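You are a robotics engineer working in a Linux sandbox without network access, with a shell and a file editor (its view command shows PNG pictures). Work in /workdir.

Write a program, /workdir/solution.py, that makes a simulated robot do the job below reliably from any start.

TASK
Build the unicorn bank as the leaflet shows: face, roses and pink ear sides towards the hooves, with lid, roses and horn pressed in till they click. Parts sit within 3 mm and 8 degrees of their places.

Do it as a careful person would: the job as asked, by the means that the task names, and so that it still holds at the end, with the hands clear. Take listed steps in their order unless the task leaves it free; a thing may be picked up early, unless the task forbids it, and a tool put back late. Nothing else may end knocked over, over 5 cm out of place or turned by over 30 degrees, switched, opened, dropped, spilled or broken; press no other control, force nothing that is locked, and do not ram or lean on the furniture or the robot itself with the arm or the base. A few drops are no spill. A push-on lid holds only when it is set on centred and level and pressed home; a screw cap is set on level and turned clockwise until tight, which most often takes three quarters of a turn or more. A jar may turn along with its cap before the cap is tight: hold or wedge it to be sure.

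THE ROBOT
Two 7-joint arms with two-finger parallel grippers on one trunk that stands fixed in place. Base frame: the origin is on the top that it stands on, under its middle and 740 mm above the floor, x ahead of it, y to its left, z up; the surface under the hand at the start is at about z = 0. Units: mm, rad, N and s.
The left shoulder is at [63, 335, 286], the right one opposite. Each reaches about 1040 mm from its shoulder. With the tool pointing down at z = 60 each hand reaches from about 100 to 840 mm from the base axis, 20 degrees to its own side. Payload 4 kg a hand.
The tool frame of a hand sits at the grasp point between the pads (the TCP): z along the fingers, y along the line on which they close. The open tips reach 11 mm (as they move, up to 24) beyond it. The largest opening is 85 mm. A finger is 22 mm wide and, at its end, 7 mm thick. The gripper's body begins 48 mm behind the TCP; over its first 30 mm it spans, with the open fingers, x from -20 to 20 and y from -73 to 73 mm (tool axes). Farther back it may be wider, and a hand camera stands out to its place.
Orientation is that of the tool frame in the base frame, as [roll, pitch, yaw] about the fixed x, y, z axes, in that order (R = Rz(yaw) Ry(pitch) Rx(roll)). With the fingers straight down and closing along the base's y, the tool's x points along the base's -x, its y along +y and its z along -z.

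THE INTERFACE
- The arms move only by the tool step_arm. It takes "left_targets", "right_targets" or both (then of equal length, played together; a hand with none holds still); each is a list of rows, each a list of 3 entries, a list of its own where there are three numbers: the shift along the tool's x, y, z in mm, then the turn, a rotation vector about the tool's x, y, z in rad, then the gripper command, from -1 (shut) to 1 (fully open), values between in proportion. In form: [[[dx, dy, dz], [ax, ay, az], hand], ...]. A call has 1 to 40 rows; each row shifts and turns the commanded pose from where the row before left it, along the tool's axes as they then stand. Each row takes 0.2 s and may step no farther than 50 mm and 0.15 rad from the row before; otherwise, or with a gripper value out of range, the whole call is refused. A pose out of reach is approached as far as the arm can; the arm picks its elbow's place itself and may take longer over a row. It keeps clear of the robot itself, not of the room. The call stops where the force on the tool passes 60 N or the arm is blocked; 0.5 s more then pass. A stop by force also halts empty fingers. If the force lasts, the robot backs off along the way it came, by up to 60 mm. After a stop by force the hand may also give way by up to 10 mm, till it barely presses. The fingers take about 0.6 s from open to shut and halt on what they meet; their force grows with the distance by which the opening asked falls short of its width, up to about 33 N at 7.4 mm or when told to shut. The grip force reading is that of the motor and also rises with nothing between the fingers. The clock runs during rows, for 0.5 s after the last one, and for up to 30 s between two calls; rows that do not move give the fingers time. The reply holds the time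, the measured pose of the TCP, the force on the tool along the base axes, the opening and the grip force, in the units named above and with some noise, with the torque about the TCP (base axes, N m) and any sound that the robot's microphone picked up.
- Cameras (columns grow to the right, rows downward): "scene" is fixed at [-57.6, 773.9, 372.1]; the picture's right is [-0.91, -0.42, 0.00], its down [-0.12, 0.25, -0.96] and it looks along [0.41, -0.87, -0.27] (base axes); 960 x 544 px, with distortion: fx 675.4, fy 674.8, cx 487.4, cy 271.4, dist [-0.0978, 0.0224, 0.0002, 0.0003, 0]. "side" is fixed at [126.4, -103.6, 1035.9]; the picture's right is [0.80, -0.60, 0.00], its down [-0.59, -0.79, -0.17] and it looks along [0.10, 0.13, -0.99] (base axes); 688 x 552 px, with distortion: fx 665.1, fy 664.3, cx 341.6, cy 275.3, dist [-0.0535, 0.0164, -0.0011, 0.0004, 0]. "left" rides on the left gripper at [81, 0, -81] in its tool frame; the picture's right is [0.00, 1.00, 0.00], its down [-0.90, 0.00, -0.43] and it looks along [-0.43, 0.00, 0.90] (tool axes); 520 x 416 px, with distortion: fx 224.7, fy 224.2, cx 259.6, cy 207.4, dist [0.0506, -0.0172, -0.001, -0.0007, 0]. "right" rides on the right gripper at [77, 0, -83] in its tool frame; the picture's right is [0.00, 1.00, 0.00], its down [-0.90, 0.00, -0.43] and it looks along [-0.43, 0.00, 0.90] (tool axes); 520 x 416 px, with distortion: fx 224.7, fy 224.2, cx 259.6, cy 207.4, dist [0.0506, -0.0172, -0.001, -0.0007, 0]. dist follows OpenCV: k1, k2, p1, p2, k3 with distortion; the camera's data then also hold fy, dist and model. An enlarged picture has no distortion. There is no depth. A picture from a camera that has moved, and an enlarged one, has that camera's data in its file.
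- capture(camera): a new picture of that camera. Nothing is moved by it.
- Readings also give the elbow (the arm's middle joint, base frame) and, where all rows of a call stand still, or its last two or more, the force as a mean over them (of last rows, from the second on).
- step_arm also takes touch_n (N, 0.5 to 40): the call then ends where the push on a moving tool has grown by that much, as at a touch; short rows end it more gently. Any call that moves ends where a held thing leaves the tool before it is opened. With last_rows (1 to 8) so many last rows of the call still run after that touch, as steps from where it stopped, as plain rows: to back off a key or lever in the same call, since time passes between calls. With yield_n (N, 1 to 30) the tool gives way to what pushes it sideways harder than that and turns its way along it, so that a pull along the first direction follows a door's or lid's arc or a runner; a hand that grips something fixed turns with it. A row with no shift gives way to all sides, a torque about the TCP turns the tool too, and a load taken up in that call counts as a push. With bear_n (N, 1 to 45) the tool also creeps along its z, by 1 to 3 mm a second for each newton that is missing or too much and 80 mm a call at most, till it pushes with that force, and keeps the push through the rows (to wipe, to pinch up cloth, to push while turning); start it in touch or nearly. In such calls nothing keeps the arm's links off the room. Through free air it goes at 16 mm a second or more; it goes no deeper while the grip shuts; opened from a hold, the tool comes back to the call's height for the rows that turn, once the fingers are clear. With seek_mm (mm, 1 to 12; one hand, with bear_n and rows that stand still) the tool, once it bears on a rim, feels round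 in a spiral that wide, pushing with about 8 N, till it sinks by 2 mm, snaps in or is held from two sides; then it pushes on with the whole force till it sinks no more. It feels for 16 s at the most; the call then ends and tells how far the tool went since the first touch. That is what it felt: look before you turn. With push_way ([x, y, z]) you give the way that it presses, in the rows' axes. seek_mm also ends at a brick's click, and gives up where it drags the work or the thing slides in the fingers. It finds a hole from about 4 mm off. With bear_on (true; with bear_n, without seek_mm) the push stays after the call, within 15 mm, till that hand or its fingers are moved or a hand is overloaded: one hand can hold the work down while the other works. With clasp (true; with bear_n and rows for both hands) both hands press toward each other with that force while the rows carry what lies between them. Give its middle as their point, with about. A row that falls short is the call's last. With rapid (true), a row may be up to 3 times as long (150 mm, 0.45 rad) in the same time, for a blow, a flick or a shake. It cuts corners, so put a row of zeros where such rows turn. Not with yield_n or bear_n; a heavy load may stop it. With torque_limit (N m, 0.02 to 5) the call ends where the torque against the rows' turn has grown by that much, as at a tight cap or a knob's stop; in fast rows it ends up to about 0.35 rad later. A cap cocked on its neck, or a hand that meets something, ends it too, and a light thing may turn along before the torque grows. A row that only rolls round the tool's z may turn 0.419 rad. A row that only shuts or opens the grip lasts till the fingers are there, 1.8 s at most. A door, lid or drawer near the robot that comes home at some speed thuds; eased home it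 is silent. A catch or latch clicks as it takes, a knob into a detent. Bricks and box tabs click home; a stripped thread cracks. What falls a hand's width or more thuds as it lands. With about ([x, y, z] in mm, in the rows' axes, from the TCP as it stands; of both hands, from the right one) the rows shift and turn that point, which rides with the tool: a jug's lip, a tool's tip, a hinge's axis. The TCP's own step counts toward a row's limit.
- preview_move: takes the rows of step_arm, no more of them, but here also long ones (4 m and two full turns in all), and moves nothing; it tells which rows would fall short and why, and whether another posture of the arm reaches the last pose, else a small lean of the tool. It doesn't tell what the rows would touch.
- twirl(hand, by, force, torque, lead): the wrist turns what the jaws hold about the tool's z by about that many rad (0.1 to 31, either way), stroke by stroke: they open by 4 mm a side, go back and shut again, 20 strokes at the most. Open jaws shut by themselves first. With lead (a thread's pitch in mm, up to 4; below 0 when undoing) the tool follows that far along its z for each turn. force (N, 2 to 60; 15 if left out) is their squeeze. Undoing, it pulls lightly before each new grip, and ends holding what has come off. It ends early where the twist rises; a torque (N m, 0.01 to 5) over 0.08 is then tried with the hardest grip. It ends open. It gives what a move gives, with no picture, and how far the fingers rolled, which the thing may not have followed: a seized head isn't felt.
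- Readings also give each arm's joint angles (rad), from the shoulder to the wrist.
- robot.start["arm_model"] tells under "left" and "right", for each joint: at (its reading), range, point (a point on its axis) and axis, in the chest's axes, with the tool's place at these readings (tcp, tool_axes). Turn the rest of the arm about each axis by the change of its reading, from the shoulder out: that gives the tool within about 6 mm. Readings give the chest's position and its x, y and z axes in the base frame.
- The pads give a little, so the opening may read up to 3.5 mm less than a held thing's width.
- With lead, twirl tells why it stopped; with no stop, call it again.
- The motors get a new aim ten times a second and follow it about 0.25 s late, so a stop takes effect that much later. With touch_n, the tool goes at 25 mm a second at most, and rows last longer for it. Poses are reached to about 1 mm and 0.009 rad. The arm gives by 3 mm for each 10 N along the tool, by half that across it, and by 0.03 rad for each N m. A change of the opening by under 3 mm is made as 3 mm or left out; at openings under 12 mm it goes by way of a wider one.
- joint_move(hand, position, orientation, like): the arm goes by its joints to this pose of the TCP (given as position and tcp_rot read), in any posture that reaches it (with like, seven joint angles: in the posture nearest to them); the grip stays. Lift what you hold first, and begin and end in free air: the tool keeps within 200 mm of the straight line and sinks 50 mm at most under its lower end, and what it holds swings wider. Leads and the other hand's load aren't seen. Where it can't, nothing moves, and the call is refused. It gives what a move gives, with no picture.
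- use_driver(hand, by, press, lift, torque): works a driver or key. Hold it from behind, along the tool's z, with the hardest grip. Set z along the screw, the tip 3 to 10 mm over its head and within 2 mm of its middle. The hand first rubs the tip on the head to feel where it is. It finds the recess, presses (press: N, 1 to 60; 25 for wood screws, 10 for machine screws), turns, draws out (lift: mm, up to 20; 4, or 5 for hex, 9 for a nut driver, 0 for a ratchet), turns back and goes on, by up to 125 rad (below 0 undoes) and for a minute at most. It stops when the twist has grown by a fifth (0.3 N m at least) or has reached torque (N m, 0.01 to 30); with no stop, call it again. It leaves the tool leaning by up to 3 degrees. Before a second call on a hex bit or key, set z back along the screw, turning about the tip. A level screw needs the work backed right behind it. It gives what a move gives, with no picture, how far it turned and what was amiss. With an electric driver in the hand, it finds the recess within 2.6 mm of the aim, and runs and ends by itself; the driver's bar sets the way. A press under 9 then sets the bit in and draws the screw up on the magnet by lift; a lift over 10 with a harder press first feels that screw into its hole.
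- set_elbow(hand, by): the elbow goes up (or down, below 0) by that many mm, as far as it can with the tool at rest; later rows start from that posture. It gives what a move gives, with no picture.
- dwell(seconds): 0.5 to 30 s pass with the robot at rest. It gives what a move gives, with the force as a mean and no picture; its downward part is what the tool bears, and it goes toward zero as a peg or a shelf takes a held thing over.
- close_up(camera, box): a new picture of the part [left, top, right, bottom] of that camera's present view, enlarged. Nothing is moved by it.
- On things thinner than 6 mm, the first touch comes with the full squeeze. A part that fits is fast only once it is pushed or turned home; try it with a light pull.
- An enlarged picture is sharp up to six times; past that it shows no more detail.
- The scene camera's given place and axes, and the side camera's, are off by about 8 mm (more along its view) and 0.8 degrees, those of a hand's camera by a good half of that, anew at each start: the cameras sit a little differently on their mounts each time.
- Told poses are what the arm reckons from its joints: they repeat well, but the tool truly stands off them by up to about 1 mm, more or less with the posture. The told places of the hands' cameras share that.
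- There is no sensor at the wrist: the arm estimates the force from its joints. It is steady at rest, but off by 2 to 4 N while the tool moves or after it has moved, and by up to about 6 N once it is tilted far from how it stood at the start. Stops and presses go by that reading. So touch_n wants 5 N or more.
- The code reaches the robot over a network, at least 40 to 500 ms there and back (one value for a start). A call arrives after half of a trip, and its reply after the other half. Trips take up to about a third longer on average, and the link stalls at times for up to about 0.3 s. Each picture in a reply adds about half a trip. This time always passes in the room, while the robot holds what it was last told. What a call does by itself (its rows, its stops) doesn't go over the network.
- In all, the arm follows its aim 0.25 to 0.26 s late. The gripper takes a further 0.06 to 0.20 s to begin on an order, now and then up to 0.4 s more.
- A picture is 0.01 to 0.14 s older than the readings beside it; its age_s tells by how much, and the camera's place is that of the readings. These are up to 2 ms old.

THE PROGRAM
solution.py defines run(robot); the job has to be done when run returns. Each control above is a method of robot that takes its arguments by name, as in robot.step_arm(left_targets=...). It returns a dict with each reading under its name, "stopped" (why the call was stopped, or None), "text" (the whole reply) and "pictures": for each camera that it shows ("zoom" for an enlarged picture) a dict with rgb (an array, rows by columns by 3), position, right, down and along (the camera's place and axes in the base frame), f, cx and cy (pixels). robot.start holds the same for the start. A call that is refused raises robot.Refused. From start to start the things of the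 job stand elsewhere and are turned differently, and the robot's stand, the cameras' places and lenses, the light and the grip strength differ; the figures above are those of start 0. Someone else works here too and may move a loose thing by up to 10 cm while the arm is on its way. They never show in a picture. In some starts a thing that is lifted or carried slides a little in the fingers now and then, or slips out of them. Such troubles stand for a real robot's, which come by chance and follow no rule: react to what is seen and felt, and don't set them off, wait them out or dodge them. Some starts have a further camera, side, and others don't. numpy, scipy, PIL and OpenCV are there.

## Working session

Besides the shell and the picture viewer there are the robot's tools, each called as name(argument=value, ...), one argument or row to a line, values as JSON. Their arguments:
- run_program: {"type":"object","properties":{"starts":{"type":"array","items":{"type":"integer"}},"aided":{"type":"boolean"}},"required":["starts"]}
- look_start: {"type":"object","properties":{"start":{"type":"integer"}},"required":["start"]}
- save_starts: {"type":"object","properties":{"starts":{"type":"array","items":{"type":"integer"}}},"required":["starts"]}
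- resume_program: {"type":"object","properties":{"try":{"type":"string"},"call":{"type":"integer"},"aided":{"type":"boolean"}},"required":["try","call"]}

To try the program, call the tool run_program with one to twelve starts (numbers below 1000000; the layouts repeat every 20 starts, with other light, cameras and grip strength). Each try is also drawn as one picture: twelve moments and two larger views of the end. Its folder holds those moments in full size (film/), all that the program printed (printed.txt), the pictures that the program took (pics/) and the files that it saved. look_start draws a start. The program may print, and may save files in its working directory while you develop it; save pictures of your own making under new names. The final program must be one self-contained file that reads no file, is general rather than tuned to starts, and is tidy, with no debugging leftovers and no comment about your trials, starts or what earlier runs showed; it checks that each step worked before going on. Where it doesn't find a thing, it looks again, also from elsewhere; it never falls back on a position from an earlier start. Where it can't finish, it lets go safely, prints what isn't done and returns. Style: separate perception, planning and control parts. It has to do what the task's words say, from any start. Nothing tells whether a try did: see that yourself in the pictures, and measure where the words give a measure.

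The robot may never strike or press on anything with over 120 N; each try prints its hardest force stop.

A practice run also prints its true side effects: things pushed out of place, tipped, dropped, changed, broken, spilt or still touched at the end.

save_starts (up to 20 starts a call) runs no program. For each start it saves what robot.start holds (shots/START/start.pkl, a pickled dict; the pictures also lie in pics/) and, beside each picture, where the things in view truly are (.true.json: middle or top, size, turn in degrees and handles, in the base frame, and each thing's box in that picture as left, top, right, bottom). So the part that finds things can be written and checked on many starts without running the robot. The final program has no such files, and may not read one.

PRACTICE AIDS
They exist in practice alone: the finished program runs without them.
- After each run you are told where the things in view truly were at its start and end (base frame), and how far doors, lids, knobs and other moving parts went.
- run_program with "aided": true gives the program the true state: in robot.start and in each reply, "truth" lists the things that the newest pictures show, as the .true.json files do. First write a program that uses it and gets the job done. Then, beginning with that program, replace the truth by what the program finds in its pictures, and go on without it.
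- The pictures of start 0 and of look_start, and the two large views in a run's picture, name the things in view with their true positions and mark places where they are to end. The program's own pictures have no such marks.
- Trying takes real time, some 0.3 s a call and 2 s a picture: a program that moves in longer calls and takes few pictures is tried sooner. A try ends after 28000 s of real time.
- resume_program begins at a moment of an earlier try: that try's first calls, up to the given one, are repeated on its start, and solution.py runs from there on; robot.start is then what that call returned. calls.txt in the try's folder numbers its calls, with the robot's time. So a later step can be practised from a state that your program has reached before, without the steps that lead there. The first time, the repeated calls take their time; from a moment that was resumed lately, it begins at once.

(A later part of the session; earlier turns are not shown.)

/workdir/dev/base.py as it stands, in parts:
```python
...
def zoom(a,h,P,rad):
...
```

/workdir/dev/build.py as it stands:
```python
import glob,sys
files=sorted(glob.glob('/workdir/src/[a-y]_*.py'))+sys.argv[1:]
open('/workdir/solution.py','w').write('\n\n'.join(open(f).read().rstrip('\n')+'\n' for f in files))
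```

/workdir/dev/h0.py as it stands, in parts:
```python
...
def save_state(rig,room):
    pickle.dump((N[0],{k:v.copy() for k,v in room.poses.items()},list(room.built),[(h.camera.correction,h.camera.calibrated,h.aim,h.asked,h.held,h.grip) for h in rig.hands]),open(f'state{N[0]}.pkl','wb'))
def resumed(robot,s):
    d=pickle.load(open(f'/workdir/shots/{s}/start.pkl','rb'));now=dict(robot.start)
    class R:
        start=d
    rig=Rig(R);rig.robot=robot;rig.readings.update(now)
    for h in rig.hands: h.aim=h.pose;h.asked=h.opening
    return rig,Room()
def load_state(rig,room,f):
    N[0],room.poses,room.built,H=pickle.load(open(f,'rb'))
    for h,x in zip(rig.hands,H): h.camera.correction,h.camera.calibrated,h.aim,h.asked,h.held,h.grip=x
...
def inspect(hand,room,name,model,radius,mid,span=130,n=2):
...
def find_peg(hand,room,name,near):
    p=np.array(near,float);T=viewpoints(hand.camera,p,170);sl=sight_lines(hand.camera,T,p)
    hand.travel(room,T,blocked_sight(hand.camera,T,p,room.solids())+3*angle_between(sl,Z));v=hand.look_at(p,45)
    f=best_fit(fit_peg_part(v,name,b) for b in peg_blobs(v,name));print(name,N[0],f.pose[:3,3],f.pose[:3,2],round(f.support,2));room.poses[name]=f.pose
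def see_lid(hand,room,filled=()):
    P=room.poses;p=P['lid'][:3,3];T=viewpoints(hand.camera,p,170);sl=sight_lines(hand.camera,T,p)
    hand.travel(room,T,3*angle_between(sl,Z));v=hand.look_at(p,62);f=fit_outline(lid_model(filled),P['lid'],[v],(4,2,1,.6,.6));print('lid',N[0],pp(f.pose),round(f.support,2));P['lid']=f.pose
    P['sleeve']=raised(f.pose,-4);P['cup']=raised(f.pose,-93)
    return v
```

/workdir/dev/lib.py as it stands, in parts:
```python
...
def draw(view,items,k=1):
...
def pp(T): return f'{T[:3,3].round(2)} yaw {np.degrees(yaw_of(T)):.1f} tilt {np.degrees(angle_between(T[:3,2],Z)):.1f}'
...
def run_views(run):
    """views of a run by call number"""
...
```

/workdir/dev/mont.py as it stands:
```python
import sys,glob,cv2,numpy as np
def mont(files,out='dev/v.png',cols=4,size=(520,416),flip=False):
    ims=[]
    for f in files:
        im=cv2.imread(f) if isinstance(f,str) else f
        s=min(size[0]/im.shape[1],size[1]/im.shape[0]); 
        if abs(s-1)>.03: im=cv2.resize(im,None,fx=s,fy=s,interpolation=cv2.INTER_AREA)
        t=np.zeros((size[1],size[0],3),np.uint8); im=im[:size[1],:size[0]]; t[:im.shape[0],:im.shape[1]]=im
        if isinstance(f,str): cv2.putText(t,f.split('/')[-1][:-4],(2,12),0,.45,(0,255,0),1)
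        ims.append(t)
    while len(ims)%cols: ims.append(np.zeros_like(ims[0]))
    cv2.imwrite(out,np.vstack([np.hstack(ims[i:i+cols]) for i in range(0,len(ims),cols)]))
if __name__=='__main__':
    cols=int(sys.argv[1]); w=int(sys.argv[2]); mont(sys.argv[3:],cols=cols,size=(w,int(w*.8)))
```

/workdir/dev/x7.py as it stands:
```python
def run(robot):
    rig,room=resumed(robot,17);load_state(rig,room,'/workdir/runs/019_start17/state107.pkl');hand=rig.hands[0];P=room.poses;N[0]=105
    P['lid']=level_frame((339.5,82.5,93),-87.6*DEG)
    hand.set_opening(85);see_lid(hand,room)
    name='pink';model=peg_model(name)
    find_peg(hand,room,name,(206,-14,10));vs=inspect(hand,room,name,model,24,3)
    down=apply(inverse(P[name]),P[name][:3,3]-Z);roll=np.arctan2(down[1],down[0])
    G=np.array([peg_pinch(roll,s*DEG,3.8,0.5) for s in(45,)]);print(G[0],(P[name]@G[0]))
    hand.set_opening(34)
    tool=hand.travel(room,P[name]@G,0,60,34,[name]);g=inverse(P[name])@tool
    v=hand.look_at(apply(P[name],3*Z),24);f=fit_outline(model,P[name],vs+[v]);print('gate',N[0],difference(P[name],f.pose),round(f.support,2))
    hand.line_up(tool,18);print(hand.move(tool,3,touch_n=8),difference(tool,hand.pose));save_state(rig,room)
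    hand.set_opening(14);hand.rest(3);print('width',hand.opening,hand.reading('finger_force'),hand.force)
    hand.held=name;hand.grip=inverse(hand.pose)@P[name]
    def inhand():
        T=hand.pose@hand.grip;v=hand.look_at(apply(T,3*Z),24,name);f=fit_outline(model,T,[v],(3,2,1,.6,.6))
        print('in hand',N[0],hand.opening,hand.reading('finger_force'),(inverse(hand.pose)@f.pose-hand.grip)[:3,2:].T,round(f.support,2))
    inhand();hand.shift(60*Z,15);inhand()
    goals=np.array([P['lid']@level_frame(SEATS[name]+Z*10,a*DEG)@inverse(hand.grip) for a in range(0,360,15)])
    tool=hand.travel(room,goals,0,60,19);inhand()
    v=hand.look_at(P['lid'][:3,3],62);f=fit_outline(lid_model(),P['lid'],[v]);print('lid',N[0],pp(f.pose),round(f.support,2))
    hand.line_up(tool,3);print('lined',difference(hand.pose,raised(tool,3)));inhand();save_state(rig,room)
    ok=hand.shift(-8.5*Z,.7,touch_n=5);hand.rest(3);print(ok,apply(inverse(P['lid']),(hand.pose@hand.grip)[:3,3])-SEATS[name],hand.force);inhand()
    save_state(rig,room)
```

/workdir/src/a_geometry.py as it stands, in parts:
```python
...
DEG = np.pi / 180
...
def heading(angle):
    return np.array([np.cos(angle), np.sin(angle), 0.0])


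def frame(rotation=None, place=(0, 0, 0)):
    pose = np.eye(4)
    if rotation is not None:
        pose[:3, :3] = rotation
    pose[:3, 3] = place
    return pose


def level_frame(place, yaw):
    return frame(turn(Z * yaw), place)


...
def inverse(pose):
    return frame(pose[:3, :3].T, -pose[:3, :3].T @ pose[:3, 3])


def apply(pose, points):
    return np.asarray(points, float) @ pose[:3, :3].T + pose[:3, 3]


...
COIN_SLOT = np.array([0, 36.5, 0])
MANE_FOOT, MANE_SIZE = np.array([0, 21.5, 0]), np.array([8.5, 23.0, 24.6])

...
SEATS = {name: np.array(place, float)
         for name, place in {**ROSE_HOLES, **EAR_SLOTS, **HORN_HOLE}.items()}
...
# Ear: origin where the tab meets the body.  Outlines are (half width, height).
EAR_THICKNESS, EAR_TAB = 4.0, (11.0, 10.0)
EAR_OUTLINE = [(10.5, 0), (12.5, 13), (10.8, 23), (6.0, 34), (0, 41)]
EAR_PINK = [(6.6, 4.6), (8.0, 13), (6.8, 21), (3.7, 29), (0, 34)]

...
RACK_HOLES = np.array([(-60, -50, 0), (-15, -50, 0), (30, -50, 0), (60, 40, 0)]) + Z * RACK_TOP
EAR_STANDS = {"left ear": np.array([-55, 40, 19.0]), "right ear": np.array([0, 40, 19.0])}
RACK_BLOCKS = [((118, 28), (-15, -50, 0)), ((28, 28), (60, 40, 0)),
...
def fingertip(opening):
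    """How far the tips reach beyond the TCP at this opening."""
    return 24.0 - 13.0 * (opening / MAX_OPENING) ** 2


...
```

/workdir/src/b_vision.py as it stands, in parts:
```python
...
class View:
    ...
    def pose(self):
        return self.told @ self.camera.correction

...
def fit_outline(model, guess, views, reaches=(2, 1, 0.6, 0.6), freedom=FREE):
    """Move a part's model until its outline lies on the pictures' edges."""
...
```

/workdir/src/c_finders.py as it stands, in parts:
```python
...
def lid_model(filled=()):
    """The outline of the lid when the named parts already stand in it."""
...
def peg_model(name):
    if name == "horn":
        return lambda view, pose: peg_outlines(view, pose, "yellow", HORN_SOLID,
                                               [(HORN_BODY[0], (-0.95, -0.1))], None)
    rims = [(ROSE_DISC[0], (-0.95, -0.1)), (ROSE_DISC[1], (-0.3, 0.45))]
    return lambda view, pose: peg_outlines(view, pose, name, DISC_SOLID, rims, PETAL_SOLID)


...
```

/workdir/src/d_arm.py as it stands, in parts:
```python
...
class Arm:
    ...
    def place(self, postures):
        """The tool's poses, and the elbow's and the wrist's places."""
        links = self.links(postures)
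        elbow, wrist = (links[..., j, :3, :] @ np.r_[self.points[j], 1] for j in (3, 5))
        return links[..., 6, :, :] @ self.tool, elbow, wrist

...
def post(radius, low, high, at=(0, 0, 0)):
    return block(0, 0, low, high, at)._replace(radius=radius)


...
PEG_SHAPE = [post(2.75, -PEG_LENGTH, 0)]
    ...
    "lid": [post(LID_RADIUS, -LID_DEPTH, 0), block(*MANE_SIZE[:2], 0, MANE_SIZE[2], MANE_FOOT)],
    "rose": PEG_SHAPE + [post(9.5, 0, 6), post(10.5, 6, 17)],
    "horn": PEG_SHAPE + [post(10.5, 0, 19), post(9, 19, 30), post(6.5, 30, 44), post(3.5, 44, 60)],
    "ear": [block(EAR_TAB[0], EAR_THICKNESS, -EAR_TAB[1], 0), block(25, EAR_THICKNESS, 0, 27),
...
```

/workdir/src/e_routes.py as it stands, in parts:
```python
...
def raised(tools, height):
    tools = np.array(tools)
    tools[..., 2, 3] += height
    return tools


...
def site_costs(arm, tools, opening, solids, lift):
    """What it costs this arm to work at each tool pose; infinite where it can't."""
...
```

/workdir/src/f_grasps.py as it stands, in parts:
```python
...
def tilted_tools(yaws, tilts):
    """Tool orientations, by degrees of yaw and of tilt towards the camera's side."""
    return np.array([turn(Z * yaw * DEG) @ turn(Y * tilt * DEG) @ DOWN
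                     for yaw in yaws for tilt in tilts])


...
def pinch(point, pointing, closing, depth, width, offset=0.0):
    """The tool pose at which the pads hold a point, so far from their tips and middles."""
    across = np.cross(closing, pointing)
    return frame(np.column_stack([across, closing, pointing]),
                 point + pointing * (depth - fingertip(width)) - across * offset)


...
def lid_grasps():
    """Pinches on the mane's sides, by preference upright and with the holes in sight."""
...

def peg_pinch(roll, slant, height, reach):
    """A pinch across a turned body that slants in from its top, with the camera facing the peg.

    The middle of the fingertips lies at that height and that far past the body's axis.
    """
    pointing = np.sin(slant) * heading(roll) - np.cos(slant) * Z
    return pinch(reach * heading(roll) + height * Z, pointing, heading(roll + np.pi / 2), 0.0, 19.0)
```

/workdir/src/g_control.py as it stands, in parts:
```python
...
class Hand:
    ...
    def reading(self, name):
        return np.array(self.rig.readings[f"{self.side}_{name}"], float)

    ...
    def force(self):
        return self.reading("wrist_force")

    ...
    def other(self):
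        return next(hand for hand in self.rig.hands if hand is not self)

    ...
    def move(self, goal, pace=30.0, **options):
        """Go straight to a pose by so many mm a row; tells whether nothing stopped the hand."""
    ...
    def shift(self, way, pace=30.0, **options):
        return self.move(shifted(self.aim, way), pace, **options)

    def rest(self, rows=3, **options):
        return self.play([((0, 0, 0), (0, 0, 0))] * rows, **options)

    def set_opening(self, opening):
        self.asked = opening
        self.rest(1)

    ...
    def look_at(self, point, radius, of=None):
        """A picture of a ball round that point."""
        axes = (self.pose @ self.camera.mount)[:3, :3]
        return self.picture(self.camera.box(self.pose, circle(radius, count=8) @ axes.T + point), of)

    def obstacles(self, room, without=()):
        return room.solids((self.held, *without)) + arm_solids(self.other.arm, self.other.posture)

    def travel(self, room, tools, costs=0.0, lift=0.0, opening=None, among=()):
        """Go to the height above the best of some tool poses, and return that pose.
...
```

View /workdir/dev/v2.png

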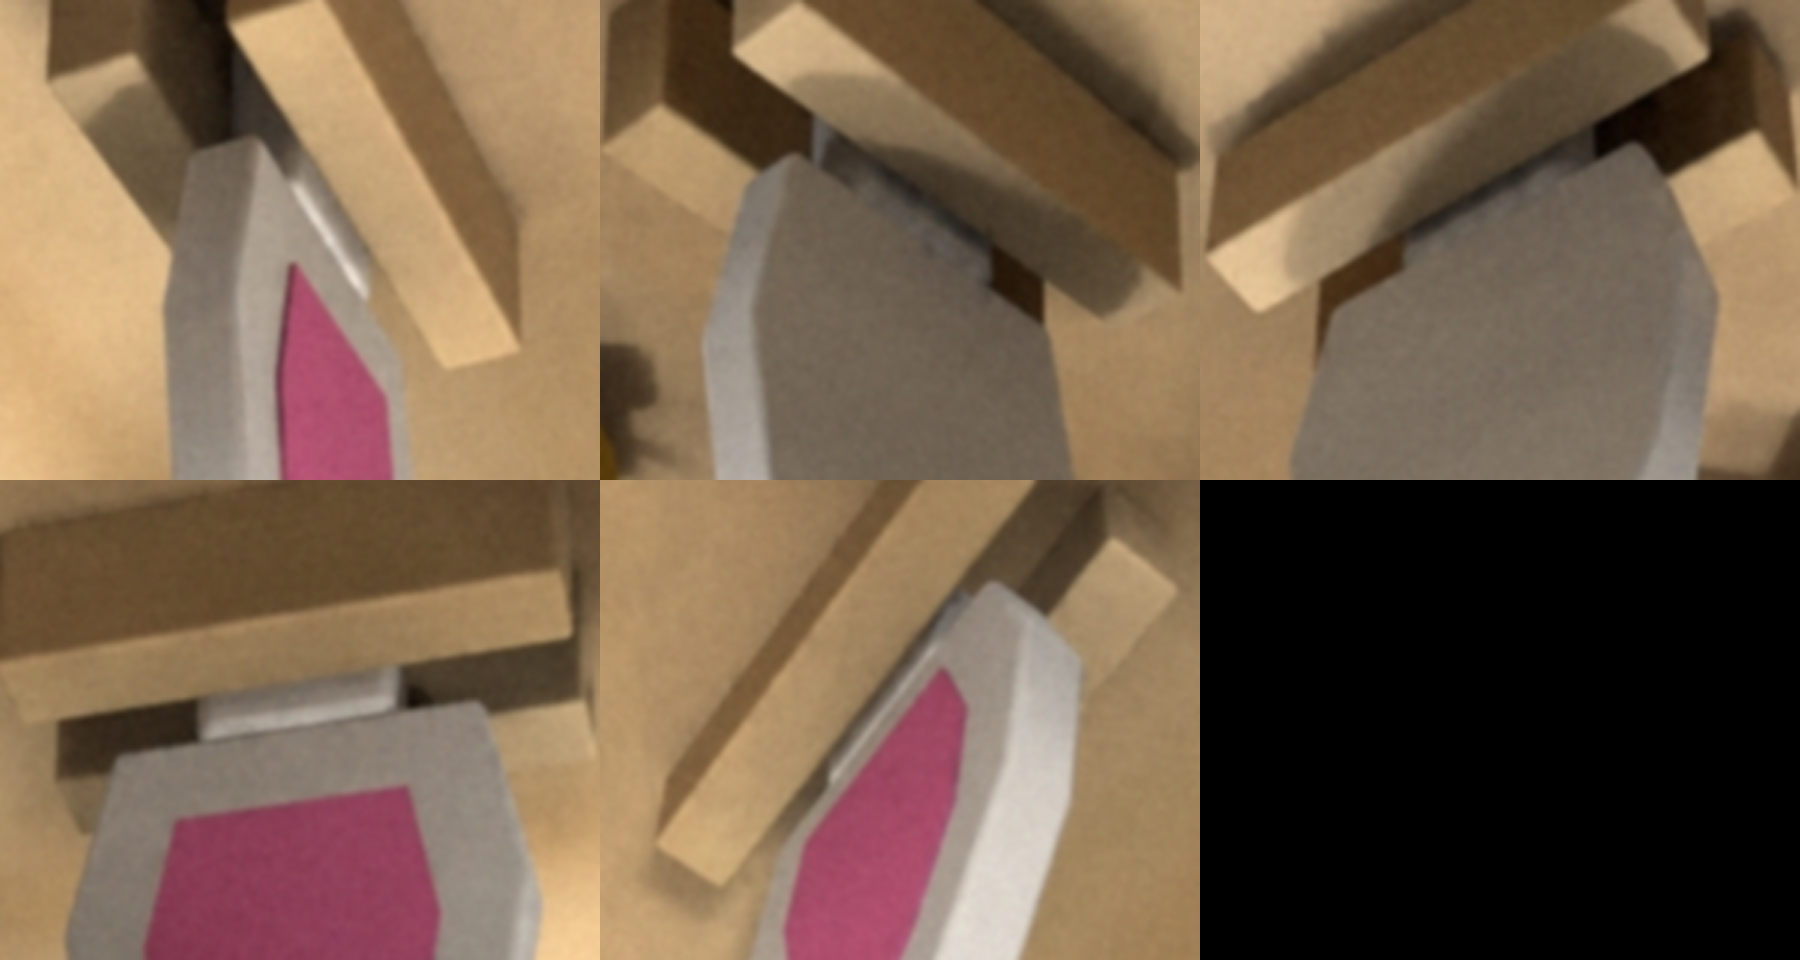

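```bash
cd /workdir; python3 - <<'EOF'
p='src/a_geometry.py';s=open(p).read()
s=s.replace("""EAR_THICKNESS, EAR_TAB = 4.0, (11.0, 10.0)
EAR_OUTLINE = [(10.5, 0), (12.5, 13), (10.8, 23), (6.0, 34), (0, 41)]
EAR_PINK = [(6.6, 4.6), (8.0, 13), (6.8, 21), (3.7, 29), (0, 34)]""","""EAR_THICKNESS, EAR_TAB = 4.0, (10.8, 12.0)
EAR_OUTLINE = [(10.1, 0), (12.3, 10.7), (10.15, 22.6), (5.0, 33), (0, 39)]
EAR_PINK = [(0.633 * width, 4.7 + 0.73 * height) for width, height in EAR_OUTLINE]""")
s=s.replace("np.array([-55, 40, 19.0]), \"right ear\": np.array([0, 40, 19.0])","np.array([-55, 40, 21.0]), \"right ear\": np.array([0, 40, 21.0])")
s=s.replace("np.array([8.5, 23.0, 24.6])","np.array([8.0, 23.0, 24.6])")
open(p,'w').write(s)
p='src/d_arm.py';s=open(p).read()
s=s.replace('"rose": PEG_SHAPE + [post(9.5, 0, 6), post(10.5, 6, 17)]','"rose": PEG_SHAPE + [post(9.5, 0, 5.5), post(10.5, 5.5, 16)]')
s=s.replace("post(10.5, 0, 19), post(9, 19, 30), post(6.5, 30, 44), post(3.5, 44, 60)","post(10.5, 0, 19), post(9.2, 19, 30), post(7, 30, 44), post(4, 44, 60)")
open(p,'w').write(s)
p='src/f_grasps.py';s=open(p).read()
s=s[:s.index('def peg_pinch')]+'''def peg_pinch(roll, slant, side, height, reach):
    """A pinch across a turned body that slants in from its top; side 1 has the camera at the peg.

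    The middle of the fingertips lies at that height and that far past the body's axis.
    """
    pointing = np.sin(slant) * heading(roll) - np.cos(slant) * Z
    closing = side * heading(roll - np.pi / 2)
    return pinch(reach * heading(roll) + height * Z, pointing, closing, 0.0, 19.0)
'''
open(p,'w').write(s)
s=open('dev/x7.py').read()
a=s.index("    hand.set_opening(85);see_lid");b=s.index("    v=hand.look_at(apply(P[name],3*Z),24);f=fit_outline(model,P[name],vs+[v])")
s=s[:a]+'''    hand.aim=hand.pose;hand.set_opening(85);see_lid(hand,room)
    gr=list(lid_grasps());hand.set_opening(26);tool=hand.travel(room,P['lid']@np.array([g for g,c in gr]),np.array([c for g,c in gr]),50,24)
    hand.move(raised(tool,20));hand.move(tool,4);hand.set_opening(3);hand.rest(3);print('width',hand.opening,hand.reading('finger_force'),hand.force)
    hand.shift(8*Z,2);hand.rest(3);print(hand.force);v=hand.look_at(apply(P['lid'],(0,-50,-60)),60);print(N[0]);hand.shift(-8*Z,2,touch_n=6);hand.set_opening(26);hand.shift(50*Z);hand.set_opening(85);see_lid(hand,room)
    name='pink';model=peg_model(name)
    find_peg(hand,room,name,(206,-14,10));vs=inspect(hand,room,name,model,24,3)
    down=apply(inverse(P[name]),P[name][:3,3]-Z);roll=np.arctan2(down[1],down[0])
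    S=[(s,side) for s in(45,55,65,75,90) for side in(1,-1)]
    G=np.array([peg_pinch(roll,s*DEG,side,11*np.sin(s*DEG)-4.5,7.5-11*np.cos(s*DEG)) for s,side in S])
    c=[]
    for g,sl in zip(G,S):
        goals=np.array([P['lid']@level_frame(SEATS[name]+Z*5.5,a*DEG)@g for a in range(0,360,15)])
        c.append(site_costs(hand.arm,goals,19,hand.obstacles(room),60).min());print(sl,apply(g,81*X).round(),c[-1],site_costs(hand.arm,(P[name]@g)[None],30,hand.obstacles(room,[name]),60))
    hand.set_opening(32)
    tool=hand.travel(room,P[name]@G,np.array(c),60,30,[name]);g=inverse(P[name])@tool;print(g)
'''+s[b:]
s=s.replace("SEATS[name]+Z*10,","SEATS[name]+Z*11,").replace("    goals=np.array([P['lid']@level_frame(SEATS[name]+Z*11,a*DEG)@inverse(hand.grip) for a in range(0,360,15)])\n    tool=hand.travel(room,goals,0,60,19);inhand()","    goals=np.array([P['lid']@level_frame(SEATS[name]+Z*5.5,a*DEG)@inverse(hand.grip) for a in range(0,360,15)])\n    tool=raised(hand.travel(room,goals,0,60,19),5.5);inhand()")
s=s.replace("hand.shift(-8.5*Z","hand.shift(-8.3*Z")
open('dev/x7.py','w').write(s)
EOF
python3 dev/build.py dev/h0.py dev/x7.py
```

```text
(no output)
```

resume_program(
  try="019_start17",
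  call=105,
)

```text
start 17: the program crashed; ended at 225 s after 29 calls; force stops 0; side effects: none; picture: runs/022_start17/film.png
truly, at the start (base frame, mm): bank cup middle [331.0, 85.0, 45.0], turned -88.0 degrees; face sleeve middle [373.0, 451.0, 49.0], turned -26.0 degrees; foam ear middle [361.0, -50.0, 35.0], turned -97.0 degrees; foam ear middle [354.0, -105.0, 35.0], turned -97.0 degrees; maned bank lid middle [236.0, 336.0, 28.0], turned -158.0 degrees; peg rose middle [179.0, 213.0, 10.0], turned -10.0 degrees; peg rose middle [206.0, -14.0, 10.0], turned 62.0 degrees; peg rose middle [323.0, -46.0, 19.0], turned -52.0 degrees; peg horn middle [382.0, -105.0, 17.0], turned 130.0 degrees; bank first parts board middle [314.0, 339.0, 5.0], turned -87.0 degrees; bank second parts board middle [314.0, -100.0, 11.0], turned -97.0 degrees; leaflet middle [575.0, 89.0, 133.0], turned -90.0 degrees
truly, at the end (base frame, mm): bank cup middle [331.0, 80.0, 45.0], turned -88.0 degrees; face sleeve middle [339.0, 80.0, 47.0], turned -88.0 degrees; foam ear middle [361.0, -50.0, 35.0], turned -97.0 degrees; foam ear middle [354.0, -105.0, 35.0], turned -97.0 degrees; maned bank lid middle [339.0, 80.0, 100.0], turned -88.0 degrees; peg rose middle [179.0, 213.0, 10.0], turned -10.0 degrees; peg rose middle [206.0, -14.0, 10.0], turned 62.0 degrees; peg rose middle [323.0, -46.0, 19.0], turned -52.0 degrees; peg horn middle [382.0, -105.0, 17.0], turned 130.0 degrees; bank second parts board middle [314.0, -100.0, 11.0], turned -97.0 degrees; leaflet middle [575.0, 89.0, 133.0], turned -90.0 degrees; bank first parts board middle [313.0, 339.0, 5.0], turned -87.0 degrees
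lid 109 [338.99  80.55  94.57] yaw -87.9 tilt 0.1 0.98
width 8.1 36.0 [ 1.7 -1.9  0.9]
[ 1.  -1.2  0.3]
118
lid 124 [339.44  79.31  94.36] yaw -88.0 tilt 0.1 0.98
pink 127 [204.426 -13.722   9.042] [ 0.88  -0.469  0.071] 0.97
pink 130 [204.575 -13.481   9.66 ] [ 0.883 -0.464  0.075] 0.96
pink 133 [204.563 -13.81    9.976] [ 0.876 -0.475  0.079] 0.85
(45, 1) [ 37. -16.  77.] 2.1821649537126113 [inf]
(45, -1) [-68.  29. -37.] 2.0753570109627537 [inf]
(55, 1) [ 26. -11.  84.] 2.1941907063999393 [inf]
(55, -1) [-59.  25. -48.] 2.167318402544417 [inf]
(65, 1) [15. -6. 89.] 2.3182008875470457 [inf]
(65, -1) [-48.  20. -58.] 2.31815611469047 [inf]
(75, 1) [ 3. -1. 90.] 2.4516659127358 [inf]
(75, -1) [-36.  15. -66.] 2.4516659127358 [inf]
(90, 1) [-15.   6.  88.] 3.3607381965665457 [inf]
(90, -1) [-15.   6. -74.] inf [inf]
Traceback (most recent call last):
  File "solution.py", line 1540, in run
    tool=hand.travel(room,P[name]@G,np.array(c),60,30,[name]);g=inverse(P[name])@tool;print(g)
  File "solution.py", line 1429, in travel
    raise Trouble(f"no clear way for the {self.side} hand")
<run_path>.Trouble: no clear way for the left hand
```

```bash
cd /workdir; python3 - <<'EOF'
import sys,glob;sys.path.insert(0,'dev')
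from mont import mont
f=sorted(glob.glob('runs/022_start17/pics/*zoom.png'));g=sorted(glob.glob('runs/022_start17/film/*.png'));print(f,g)
import cv2
mont([f[2]]+[cv2.resize(cv2.imread(x)[200:480,300:650],None,fx=2,fy=2) for x in g[2:7]],cols=3,size=(560,448))
EOF
sed -n '112,122p' runs/022_start17/calls.txt | tr '\n' ';'
```

```text
['runs/022_start17/pics/131_zoom.png', 'runs/022_start17/pics/135_zoom.png', 'runs/022_start17/pics/145_zoom.png', 'runs/022_start17/pics/152_zoom.png', 'runs/022_start17/pics/155_zoom.png', 'runs/022_start17/pics/159_zoom.png', 'runs/022_start17/pics/163_zoom.png'] ['runs/022_start17/film/00_177s.png', 'runs/022_start17/film/01_177s.png', 'runs/022_start17/film/02_188s.png', 'runs/022_start17/film/03_188s.png', 'runs/022_start17/film/04_198s.png', 'runs/022_start17/film/05_198s.png', 'runs/022_start17/film/06_212s.png', 'runs/022_start17/film/07_212s.png', 'runs/022_start17/film/08_223s.png', 'runs/022_start17/film/09_223s.png', 'runs/022_start17/film/10_225s.png', 'runs/022_start17/film/11_225s.png']
112 188.7 s step_arm;113 190.4 s step_arm;114 191.6 s step_arm;115 192.8 s step_arm;116 194.4 s step_arm;117 195.6 s step_arm;118 195.7 s close_up;119 197.4 s step_arm;120 198.4 s step_arm;121 199.4 s step_arm;122 200.8 s step_arm;
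```

View /workdir/dev/v.png

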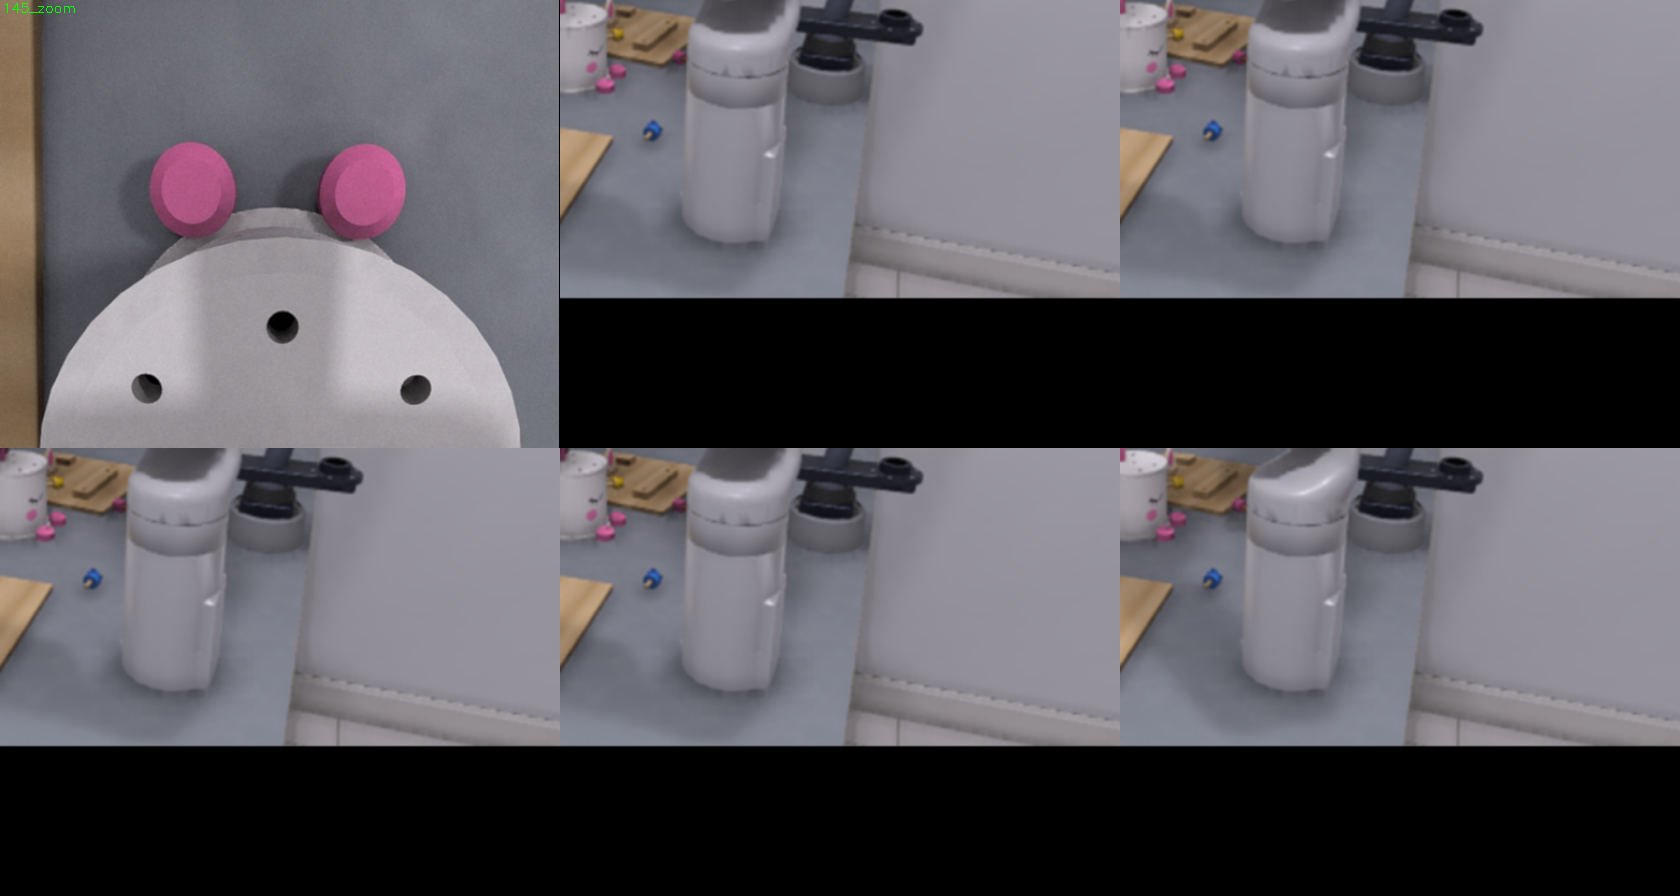

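```bash
cd /workdir; cat > dev/t16.py <<'EOF'
exec(open('/workdir/dev/lib.py').read())
V=run_views('runs/022_start17');v=V[118]
f=fit_outline(lid_model(),level_frame((339,80.5,102),-87.9*DEG),[v],(3,2,1,.6,.6));print(pp(f.pose),f.support)
for z in(0,4,8):
    g=fit_outline(foot_outline,level_frame((339,80.5,z),-87.9*DEG),[v],(3,2,1,.6,.6,.6),np.array([.5,.5,20,.001,.001,.01]));print(pp(g.pose),g.support)
mont([draw(v,[(foot_outline,g.pose),(lid_model(),f.pose)],1.5)],cols=1,size=(780,624))
EOF
python3 dev/t16.py
```

```text
[338.93  79.58 102.58] yaw -88.0 tilt 0.3 0.795774647887324
[338.42  79.64   9.79] yaw -88.3 tilt 0.0 0.5797101449275363
[338.42  79.65   9.84] yaw -88.3 tilt 0.0 0.5942028985507246
[338.42  79.65   9.82] yaw -88.3 tilt 0.0 0.5942028985507246
```

```bash
cd /workdir; python3 - <<'EOF'
p='src/f_grasps.py';s=open(p).read()
s=s.replace("closing = side * heading(roll - np.pi / 2)","closing = side * heading(roll + np.pi / 2)")
open(p,'w').write(s)
s=open('dev/x7.py').read()
a=s.index("    gr=list(lid_grasps())");b=s.index("    name='pink'")
s=s[:a]+s[b:]
s=s.replace("name='pink'","name='blue'").replace("(206,-14,10)","(179,213,10)")
s+='''    hand.set_opening(25);hand.rest(2);hand.held=None;hand.shift(60*Z);hand.set_opening(85)
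    P[name]=P['lid']@frame(place=SEATS[name]+3*Z);inspect(hand,room,name,model,24,3);print(apply(inverse(P['lid']),P[name][:3,3])-SEATS[name]);save_state(rig,room)
    hand.set_opening(0);T=np.array([frame(R,apply(P['lid'],SEATS[name]+Z*(16+fingertip(0)))) for R in tilted_tools(range(0,360,15),[0])])
    tool=hand.travel(room,T,0,50,0,['lid','sleeve','cup',name]);hand.move(raised(tool,12));hand.rest(3);print(hand.force)
    for i in range(14):
        hand.shift(-2*Z,1);r=hand.rest(3);print(N[0],hand.pose[2,3]-fingertip(0)-P['lid'][2,3],hand.force,r.get('heard'))
        if hand.force[2]>25: break
    hand.shift(50*Z);hand.set_opening(85);inspect(hand,room,name,model,24,3);print(apply(inverse(P['lid']),P[name][:3,3])-SEATS[name]);save_state(rig,room)
'''
open('dev/x7.py','w').write(s)
EOF
python3 dev/build.py dev/h0.py dev/x7.py
```

```text
(no output)
```

resume_program(
  try="019_start17",
  call=105,
)

```text
start 17: the program ran to its end; ended at 308 s after 95 calls; force stops 0; side effects: none; picture: runs/023_start17/film.png
truly, at the start (base frame, mm): bank cup middle [331.0, 85.0, 45.0], turned -88.0 degrees; face sleeve middle [373.0, 451.0, 49.0], turned -26.0 degrees; foam ear middle [361.0, -50.0, 35.0], turned -97.0 degrees; foam ear middle [354.0, -105.0, 35.0], turned -97.0 degrees; maned bank lid middle [236.0, 336.0, 28.0], turned -158.0 degrees; peg rose middle [179.0, 213.0, 10.0], turned -10.0 degrees; peg rose middle [206.0, -14.0, 10.0], turned 62.0 degrees; peg rose middle [323.0, -46.0, 19.0], turned -52.0 degrees; peg horn middle [382.0, -105.0, 17.0], turned 130.0 degrees; bank first parts board middle [314.0, 339.0, 5.0], turned -87.0 degrees; bank second parts board middle [314.0, -100.0, 11.0], turned -97.0 degrees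; leaflet middle [575.0, 89.0, 133.0], turned -90.0 degrees
truly, at the end (base frame, mm): bank cup middle [330.0, 81.0, 45.0], turned -88.0 degrees; face sleeve middle [339.0, 82.0, 47.0], turned -88.0 degrees; foam ear middle [361.0, -50.0, 35.0], turned -97.0 degrees; foam ear middle [354.0, -105.0, 35.0], turned -97.0 degrees; maned bank lid middle [339.0, 81.0, 100.0], turned -88.0 degrees; peg rose middle [231.0, 177.0, 9.0], turned 122.0 degrees; peg rose middle [206.0, -14.0, 10.0], turned 62.0 degrees; peg rose middle [323.0, -46.0, 19.0], turned -52.0 degrees; peg horn middle [382.0, -105.0, 17.0], turned 130.0 degrees; bank second parts board middle [314.0, -100.0, 11.0], turned -97.0 degrees; leaflet middle [575.0, 89.0, 133.0], turned -90.0 degrees; bank first parts board middle [313.0, 339.0, 5.0], turned -87.0 degrees
95472965, 179.28299299465542], 'like': [1.0503858269998818, 0.7414604821939133, -0.0008617450119989027, 1.508148566355741, 0.34268387887344776, 1.6088302517474178, 0.37378777067666924], 'orientation': [-3.1364629941707847, 0.7829100338627728, -1.5392333922052481]}
   refused joint_move it found no way there; nothing moved {'hand': 'left', 'position': [316.18309017226306, 88.67087295472965, 179.28299299465542], 'like': [1.2691636298049749, 0.7582982370991589, 0.3703858457423867, 1.5185792641921119, 0.18288450322781102, 1.5568940319558116, 0.5683179744660272], 'orientation': [-3.1364629941707847, 0.7829100338627728, -1.5392333922052481]}
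   refused joint_move it found no way there; nothing moved {'hand': 'left', 'position': [326.8014644831656, 117.1643153741134, 179.2617359578192], 'like': [0.12818720572458953, 0.5586988940891304, 0.001945856896270922, 1.9026303195855956, -0.637015046562268, 1.2798283493170848, -0.5610066068626096], 'orientation': [-3.137434965495885, 0.7841984797061436, 0.8162748577606518]}
in hand 131 19.9 25.0 [[-0.031 -0.065  0.036]
 [-3.879  2.508  9.819]] 0.64
lid 132 [339.33  80.51  94.98] yaw -87.9 tilt 0.1 0.99
lined [-0.399 -0.036 -0.638 -0.002  0.004 -0.001]
in hand 139 20.4 27.2 [[ 0.002 -0.067  0.002]
 [-3.042  2.344  8.317]] 0.67
   # 140 step_arm ["stopped in row 6 (left hand): the force on the tool changed by as much as was asked; the commanded pose now lies on the row's line, as far along as the tool got"]
False [-0.306  0.672 13.103] [2.8 0.1 5.9]
in hand 142 20.4 26.8 [[ 0.018 -0.075 -0.013]
 [-3.148  2.353  8.184]] 0.69
blue 148 [315.593 105.1    97.598] [-0.     0.001  1.   ] 0.0
blue 150 [315.593 105.1    97.598] [-0.     0.001  1.   ] 0.0
[ 0. -0.  3.]
[ 1.5 -2.   0. ]
156 26.48017600597494 [ 1.3 -1.6  0.2] None
158 24.180176005974957 [ 1.4 -1.6  1.4] None
160 21.880176005974945 [ 1.5 -1.7  1.4] None
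162 19.680176005974957 [ 1.4 -2.1  0.7] None
164 17.680176005974957 [ 1.2 -0.9  0.6] None
166 15.680176005974957 [ 0.7 -1.8  0.7] None
168 13.680176005974957 [ 1.2 -1.1  1.9] None
170 11.280176005974951 [ 1.2 -1.2  1.5] None
172 9.280176005974951 [ 2.5 -1.5  0.9] None
174 7.080176005974948 [ 2.6 -1.9  1.1] None
176 5.080176005974948 [ 1.9 -1.5  1.2] None
178 2.98017600597494 [ 2.2 -1.2  0.7] None
180 0.5801760059749483 [ 1.5 -1.6 -0.2] None
182 -0.41982399402505166 [ 1.4 -1.5  3. ] None
blue 186 [315.593 105.1    97.598] [-0.     0.001  1.   ] 0.0
blue 189 [315.593 105.1    97.598] [-0.     0.001  1.   ] 0.0
[ 0. -0.  3.]
```

```bash
cd /workdir; cut -c1-170 runs/023_start17/printed.txt | head -34; python3 - <<'EOF'
import sys,glob;sys.path.insert(0,'dev')
from mont import mont
f=sorted(glob.glob('runs/023_start17/pics/*zoom.png'))
mont(f[4:12],cols=4,size=(480,384))
EOF
```

```text
lid 109 [339.02  80.44  94.62] yaw -87.9 tilt 0.0 0.98
blue 112 [179.831 215.204   9.152] [-0.168 -0.983  0.072] 0.84
blue 114 [179.746 214.929   9.993] [-0.168 -0.983  0.076] 0.99
blue 117 [180.042 214.933  10.181] [-0.167 -0.983  0.079] 0.94
(45, 1) [  1.  74. -37.] 2.0795158192406893 [1.669]
(45, -1) [ -0. -40.  77.] 2.139231065420891 [1.961]
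(55, 1) [  1.  64. -48.] 2.13077805415542 [1.952]
(55, -1) [ -0. -29.  84.] 2.170060816896566 [1.952]
(65, 1) [  1.  53. -58.] 2.2265845853779123 [3.528]
(65, -1) [ -0. -16.  89.] 2.226598275221346 [3.528]
(75, 1) [  0.  39. -66.] 2.3146019538642983 [inf]
(75, -1) [-0. -3. 90.] 2.3146019538642983 [inf]
(90, 1) [  0.  16. -74.] inf [inf]
(90, -1) [ 0. 16. 88.] 2.7842190656456616 [inf]
[[ 0.007  1.    -0.007  0.173]
 [ 0.707 -0.01  -0.707 16.789]
 [-0.707  0.    -0.707 19.789]
 [ 0.     0.     0.     1.   ]]
gate 120 [-0.07  -0.017 -0.049  0.015  0.085 -0.006] 0.82
True [-0.056  0.607 -0.281  0.001 -0.001  0.004]
width 19.9 25.2 [ 0.2 -0.6 -1.8]
in hand 126 19.9 25.2 [[-0.017 -0.055  0.02 ]
 [-2.789  2.356  8.223]] 0.78
in hand 128 19.9 25.3 [[-0.017 -0.051  0.019]
 [-2.748  2.417  8.597]] 0.76
   refused joint_move it found no way there; nothing moved {'hand': 'left', 'position': [304.3807166689261, 93.06914533229693, 179.2783413335782], 'like': [1.005164762322
   refused joint_move it found no way there; nothing moved {'hand': 'left', 'position': [304.3807166689261, 93.06914533229693, 179.2783413335782], 'like': [1.333431333505
   refused joint_move it found no way there; nothing moved {'hand': 'left', 'position': [307.88084605793034, 90.57819969314117, 179.28065115340803], 'like': [1.2460948361
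   refused joint_move it found no way there; nothing moved {'hand': 'left', 'position': [307.88084605793034, 90.57819969314117, 179.28065115340803], 'like': [0.9664680582
   refused joint_move it found no way there; nothing moved {'hand': 'left', 'position': [311.9064158690627, 89.07803089241088, 179.28223774837545], 'like': [1.15078083940
   refused joint_move it found no way there; nothing moved {'hand': 'left', 'position': [311.9064158690627, 89.07803089241088, 179.28223774837545], 'like': [0.90876556053
   refused joint_move it found no way there; nothing moved {'hand': 'left', 'position': [301.6445557356732, 96.38111398105195, 179.27546569929024], 'like': [1.01666392705
   refused joint_move it found no way there; nothing moved {'hand': 'left', 'position': [301.6445557356732, 96.38111398105195, 179.27546569929024], 'like': [1.40786256530
   refused joint_move it found no way there; nothing moved {'hand': 'left', 'position': [316.18309017226306, 88.67087295472965, 179.28299299465542], 'like': [1.0503858269
```

View /workdir/dev/v.png

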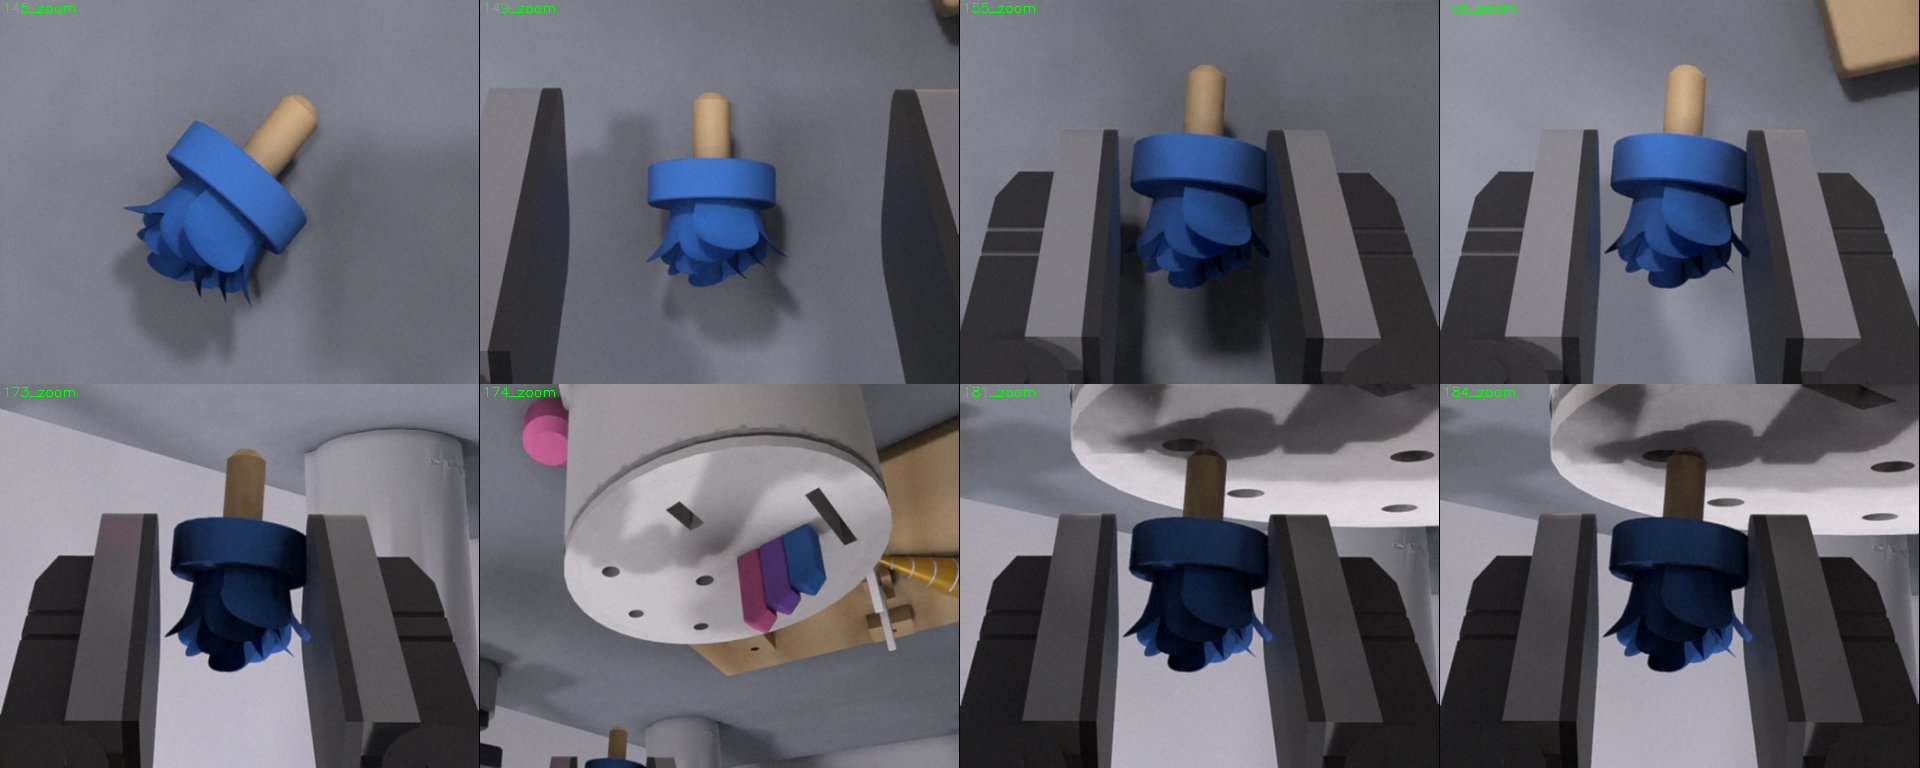

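```bash
cd /workdir; ls runs/023_start17/*.pkl; cat > dev/x9.py <<'EOF'
def run(robot):
    rig,room=resumed(robot,17);load_state(rig,room,'/workdir/runs/023_start17/state123.pkl');hand=rig.hands[0];P=room.poses;N[0]=128;hand.aim=hand.pose
    q0=hand.posture;T0=hand.pose;print(q0,T0,hand.other.posture)
    q1=np.array([1.0503858269998818, 0.7414604821939133, -0.0008617450119989027, 1.508148566355741, 0.34268387887344776, 1.6088302517474178, 0.37378777067666924])
    Q=np.linspace(q0,q1,9);T,e,w=hand.arm.place(Q);print(T[:,:3,3].round().T,e.round().T,w.round().T)
    def go(q,like=True):
        T=hand.arm.place(q)[0]
        try:
            r=robot.joint_move(hand='left',position=T[:3,3].tolist(),orientation=Rotation.from_matrix(T[:3,:3]).as_euler('xyz').tolist(),**({'like':q.tolist()} if like else {}));rig.readings.update(r);print('ok',q,hand.posture-q);return True
        except robot.Refused as e: print('refused',q,e)
    for k in(8,7,6,5,4,3,2,1):
        if go(Q[k]): break
    for j in range(k+1,9): go(Q[j])
    for k in(0,1,2,3,4):
        if go(Q[k]): break
EOF
python3 dev/build.py dev/h0.py dev/x9.py
```

```text
runs/023_start17/log.pkl
runs/023_start17/route.pkl
runs/023_start17/state123.pkl
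runs/023_start17/state139.pkl
runs/023_start17/state142.pkl
runs/023_start17/state150.pkl
runs/023_start17/state189.pkl
```

resume_program(
  try="023_start17",
  call=128,
)

```text
start 17: the program ran to its end; ended at 242 s after 7 calls; force stops 0; side effects: kit bank rose blue is still touched; picture: runs/024_start17/film.png
truly, at the start (base frame, mm): bank cup middle [331.0, 85.0, 45.0], turned -88.0 degrees; face sleeve middle [373.0, 451.0, 49.0], turned -26.0 degrees; foam ear middle [361.0, -50.0, 35.0], turned -97.0 degrees; foam ear middle [354.0, -105.0, 35.0], turned -97.0 degrees; maned bank lid middle [236.0, 336.0, 28.0], turned -158.0 degrees; peg rose middle [179.0, 213.0, 10.0], turned -10.0 degrees; peg rose middle [206.0, -14.0, 10.0], turned 62.0 degrees; peg rose middle [323.0, -46.0, 19.0], turned -52.0 degrees; peg horn middle [382.0, -105.0, 17.0], turned 130.0 degrees; bank first parts board middle [314.0, 339.0, 5.0], turned -87.0 degrees; bank second parts board middle [314.0, -100.0, 11.0], turned -97.0 degrees; leaflet middle [575.0, 89.0, 133.0], turned -90.0 degrees
truly, at the end (base frame, mm): bank cup middle [330.0, 81.0, 45.0], turned -88.0 degrees; face sleeve middle [339.0, 82.0, 47.0], turned -88.0 degrees; foam ear middle [361.0, -50.0, 35.0], turned -97.0 degrees; foam ear middle [354.0, -105.0, 35.0], turned -97.0 degrees; maned bank lid middle [339.0, 81.0, 100.0], turned -88.0 degrees; peg rose middle [196.0, 203.0, 77.0], turned 4.0 degrees; peg rose middle [206.0, -14.0, 10.0], turned 62.0 degrees; peg rose middle [323.0, -46.0, 19.0], turned -52.0 degrees; peg horn middle [382.0, -105.0, 17.0], turned 130.0 degrees; bank first parts board middle [313.0, 339.0, 5.0], turned -87.0 degrees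; bank second parts board middle [314.0, -100.0, 11.0], turned -97.0 degrees; leaflet middle [575.0, 89.0, 133.0], turned -90.0 degrees
[ 0.761  0.827 -0.805  2.189  0.682  1.251  2.744] [[  0.124   0.986   0.107 177.   ]
 [  0.75   -0.164   0.641 197.1  ]
 [  0.65    0.001  -0.76   88.   ]
 [  0.      0.      0.      1.   ]] [ 0.543 -0.222  0.691  1.707  0.143  1.606  2.234]
[[177. 194. 211. 228. 246. 264. 282. 299. 316.]
 [197. 184. 171. 158. 144. 131. 117. 103.  89.]
 [ 88.  94. 100. 108. 118. 130. 144. 161. 179.]] [[287. 277. 267. 257. 247. 237. 227. 216. 206.]
 [124. 118. 112. 106. 101.  97.  93.  89.  86.]
 [574. 577. 580. 583. 585. 588. 591. 594. 596.]] [[ 144.  163.  185.  208.  232.  256.  279.  301.  322.]
 [  -1.  -24.  -45.  -64.  -81.  -96. -109. -120. -129.]
 [ 324.  320.  320.  323.  330.  341.  356.  375.  399.]]
refused [ 1.05   0.741 -0.001  1.508  0.343  1.609  0.374] it found no way there; nothing moved
refused [ 1.014  0.752 -0.101  1.593  0.385  1.564  0.67 ] it found no way there; nothing moved
ok [ 0.978  0.763 -0.202  1.678  0.428  1.519  0.966] [-0.008  0.001 -0.013 -0.001  0.005  0.006 -0.004]
ok [ 1.014  0.752 -0.101  1.593  0.385  1.564  0.67 ] [ 0.002  0.002  0.002 -0.     0.001 -0.    -0.003]
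ok [ 1.05   0.741 -0.001  1.508  0.343  1.609  0.374] [-0.012  0.001 -0.016 -0.     0.006  0.002 -0.007]
refused [ 0.761  0.827 -0.805  2.189  0.682  1.251  2.744] it found no way there; nothing moved
ok [ 0.797  0.816 -0.704  2.104  0.64   1.296  2.448] [-0.022  0.015 -0.033 -0.003  0.011  0.016 -0.015]
```

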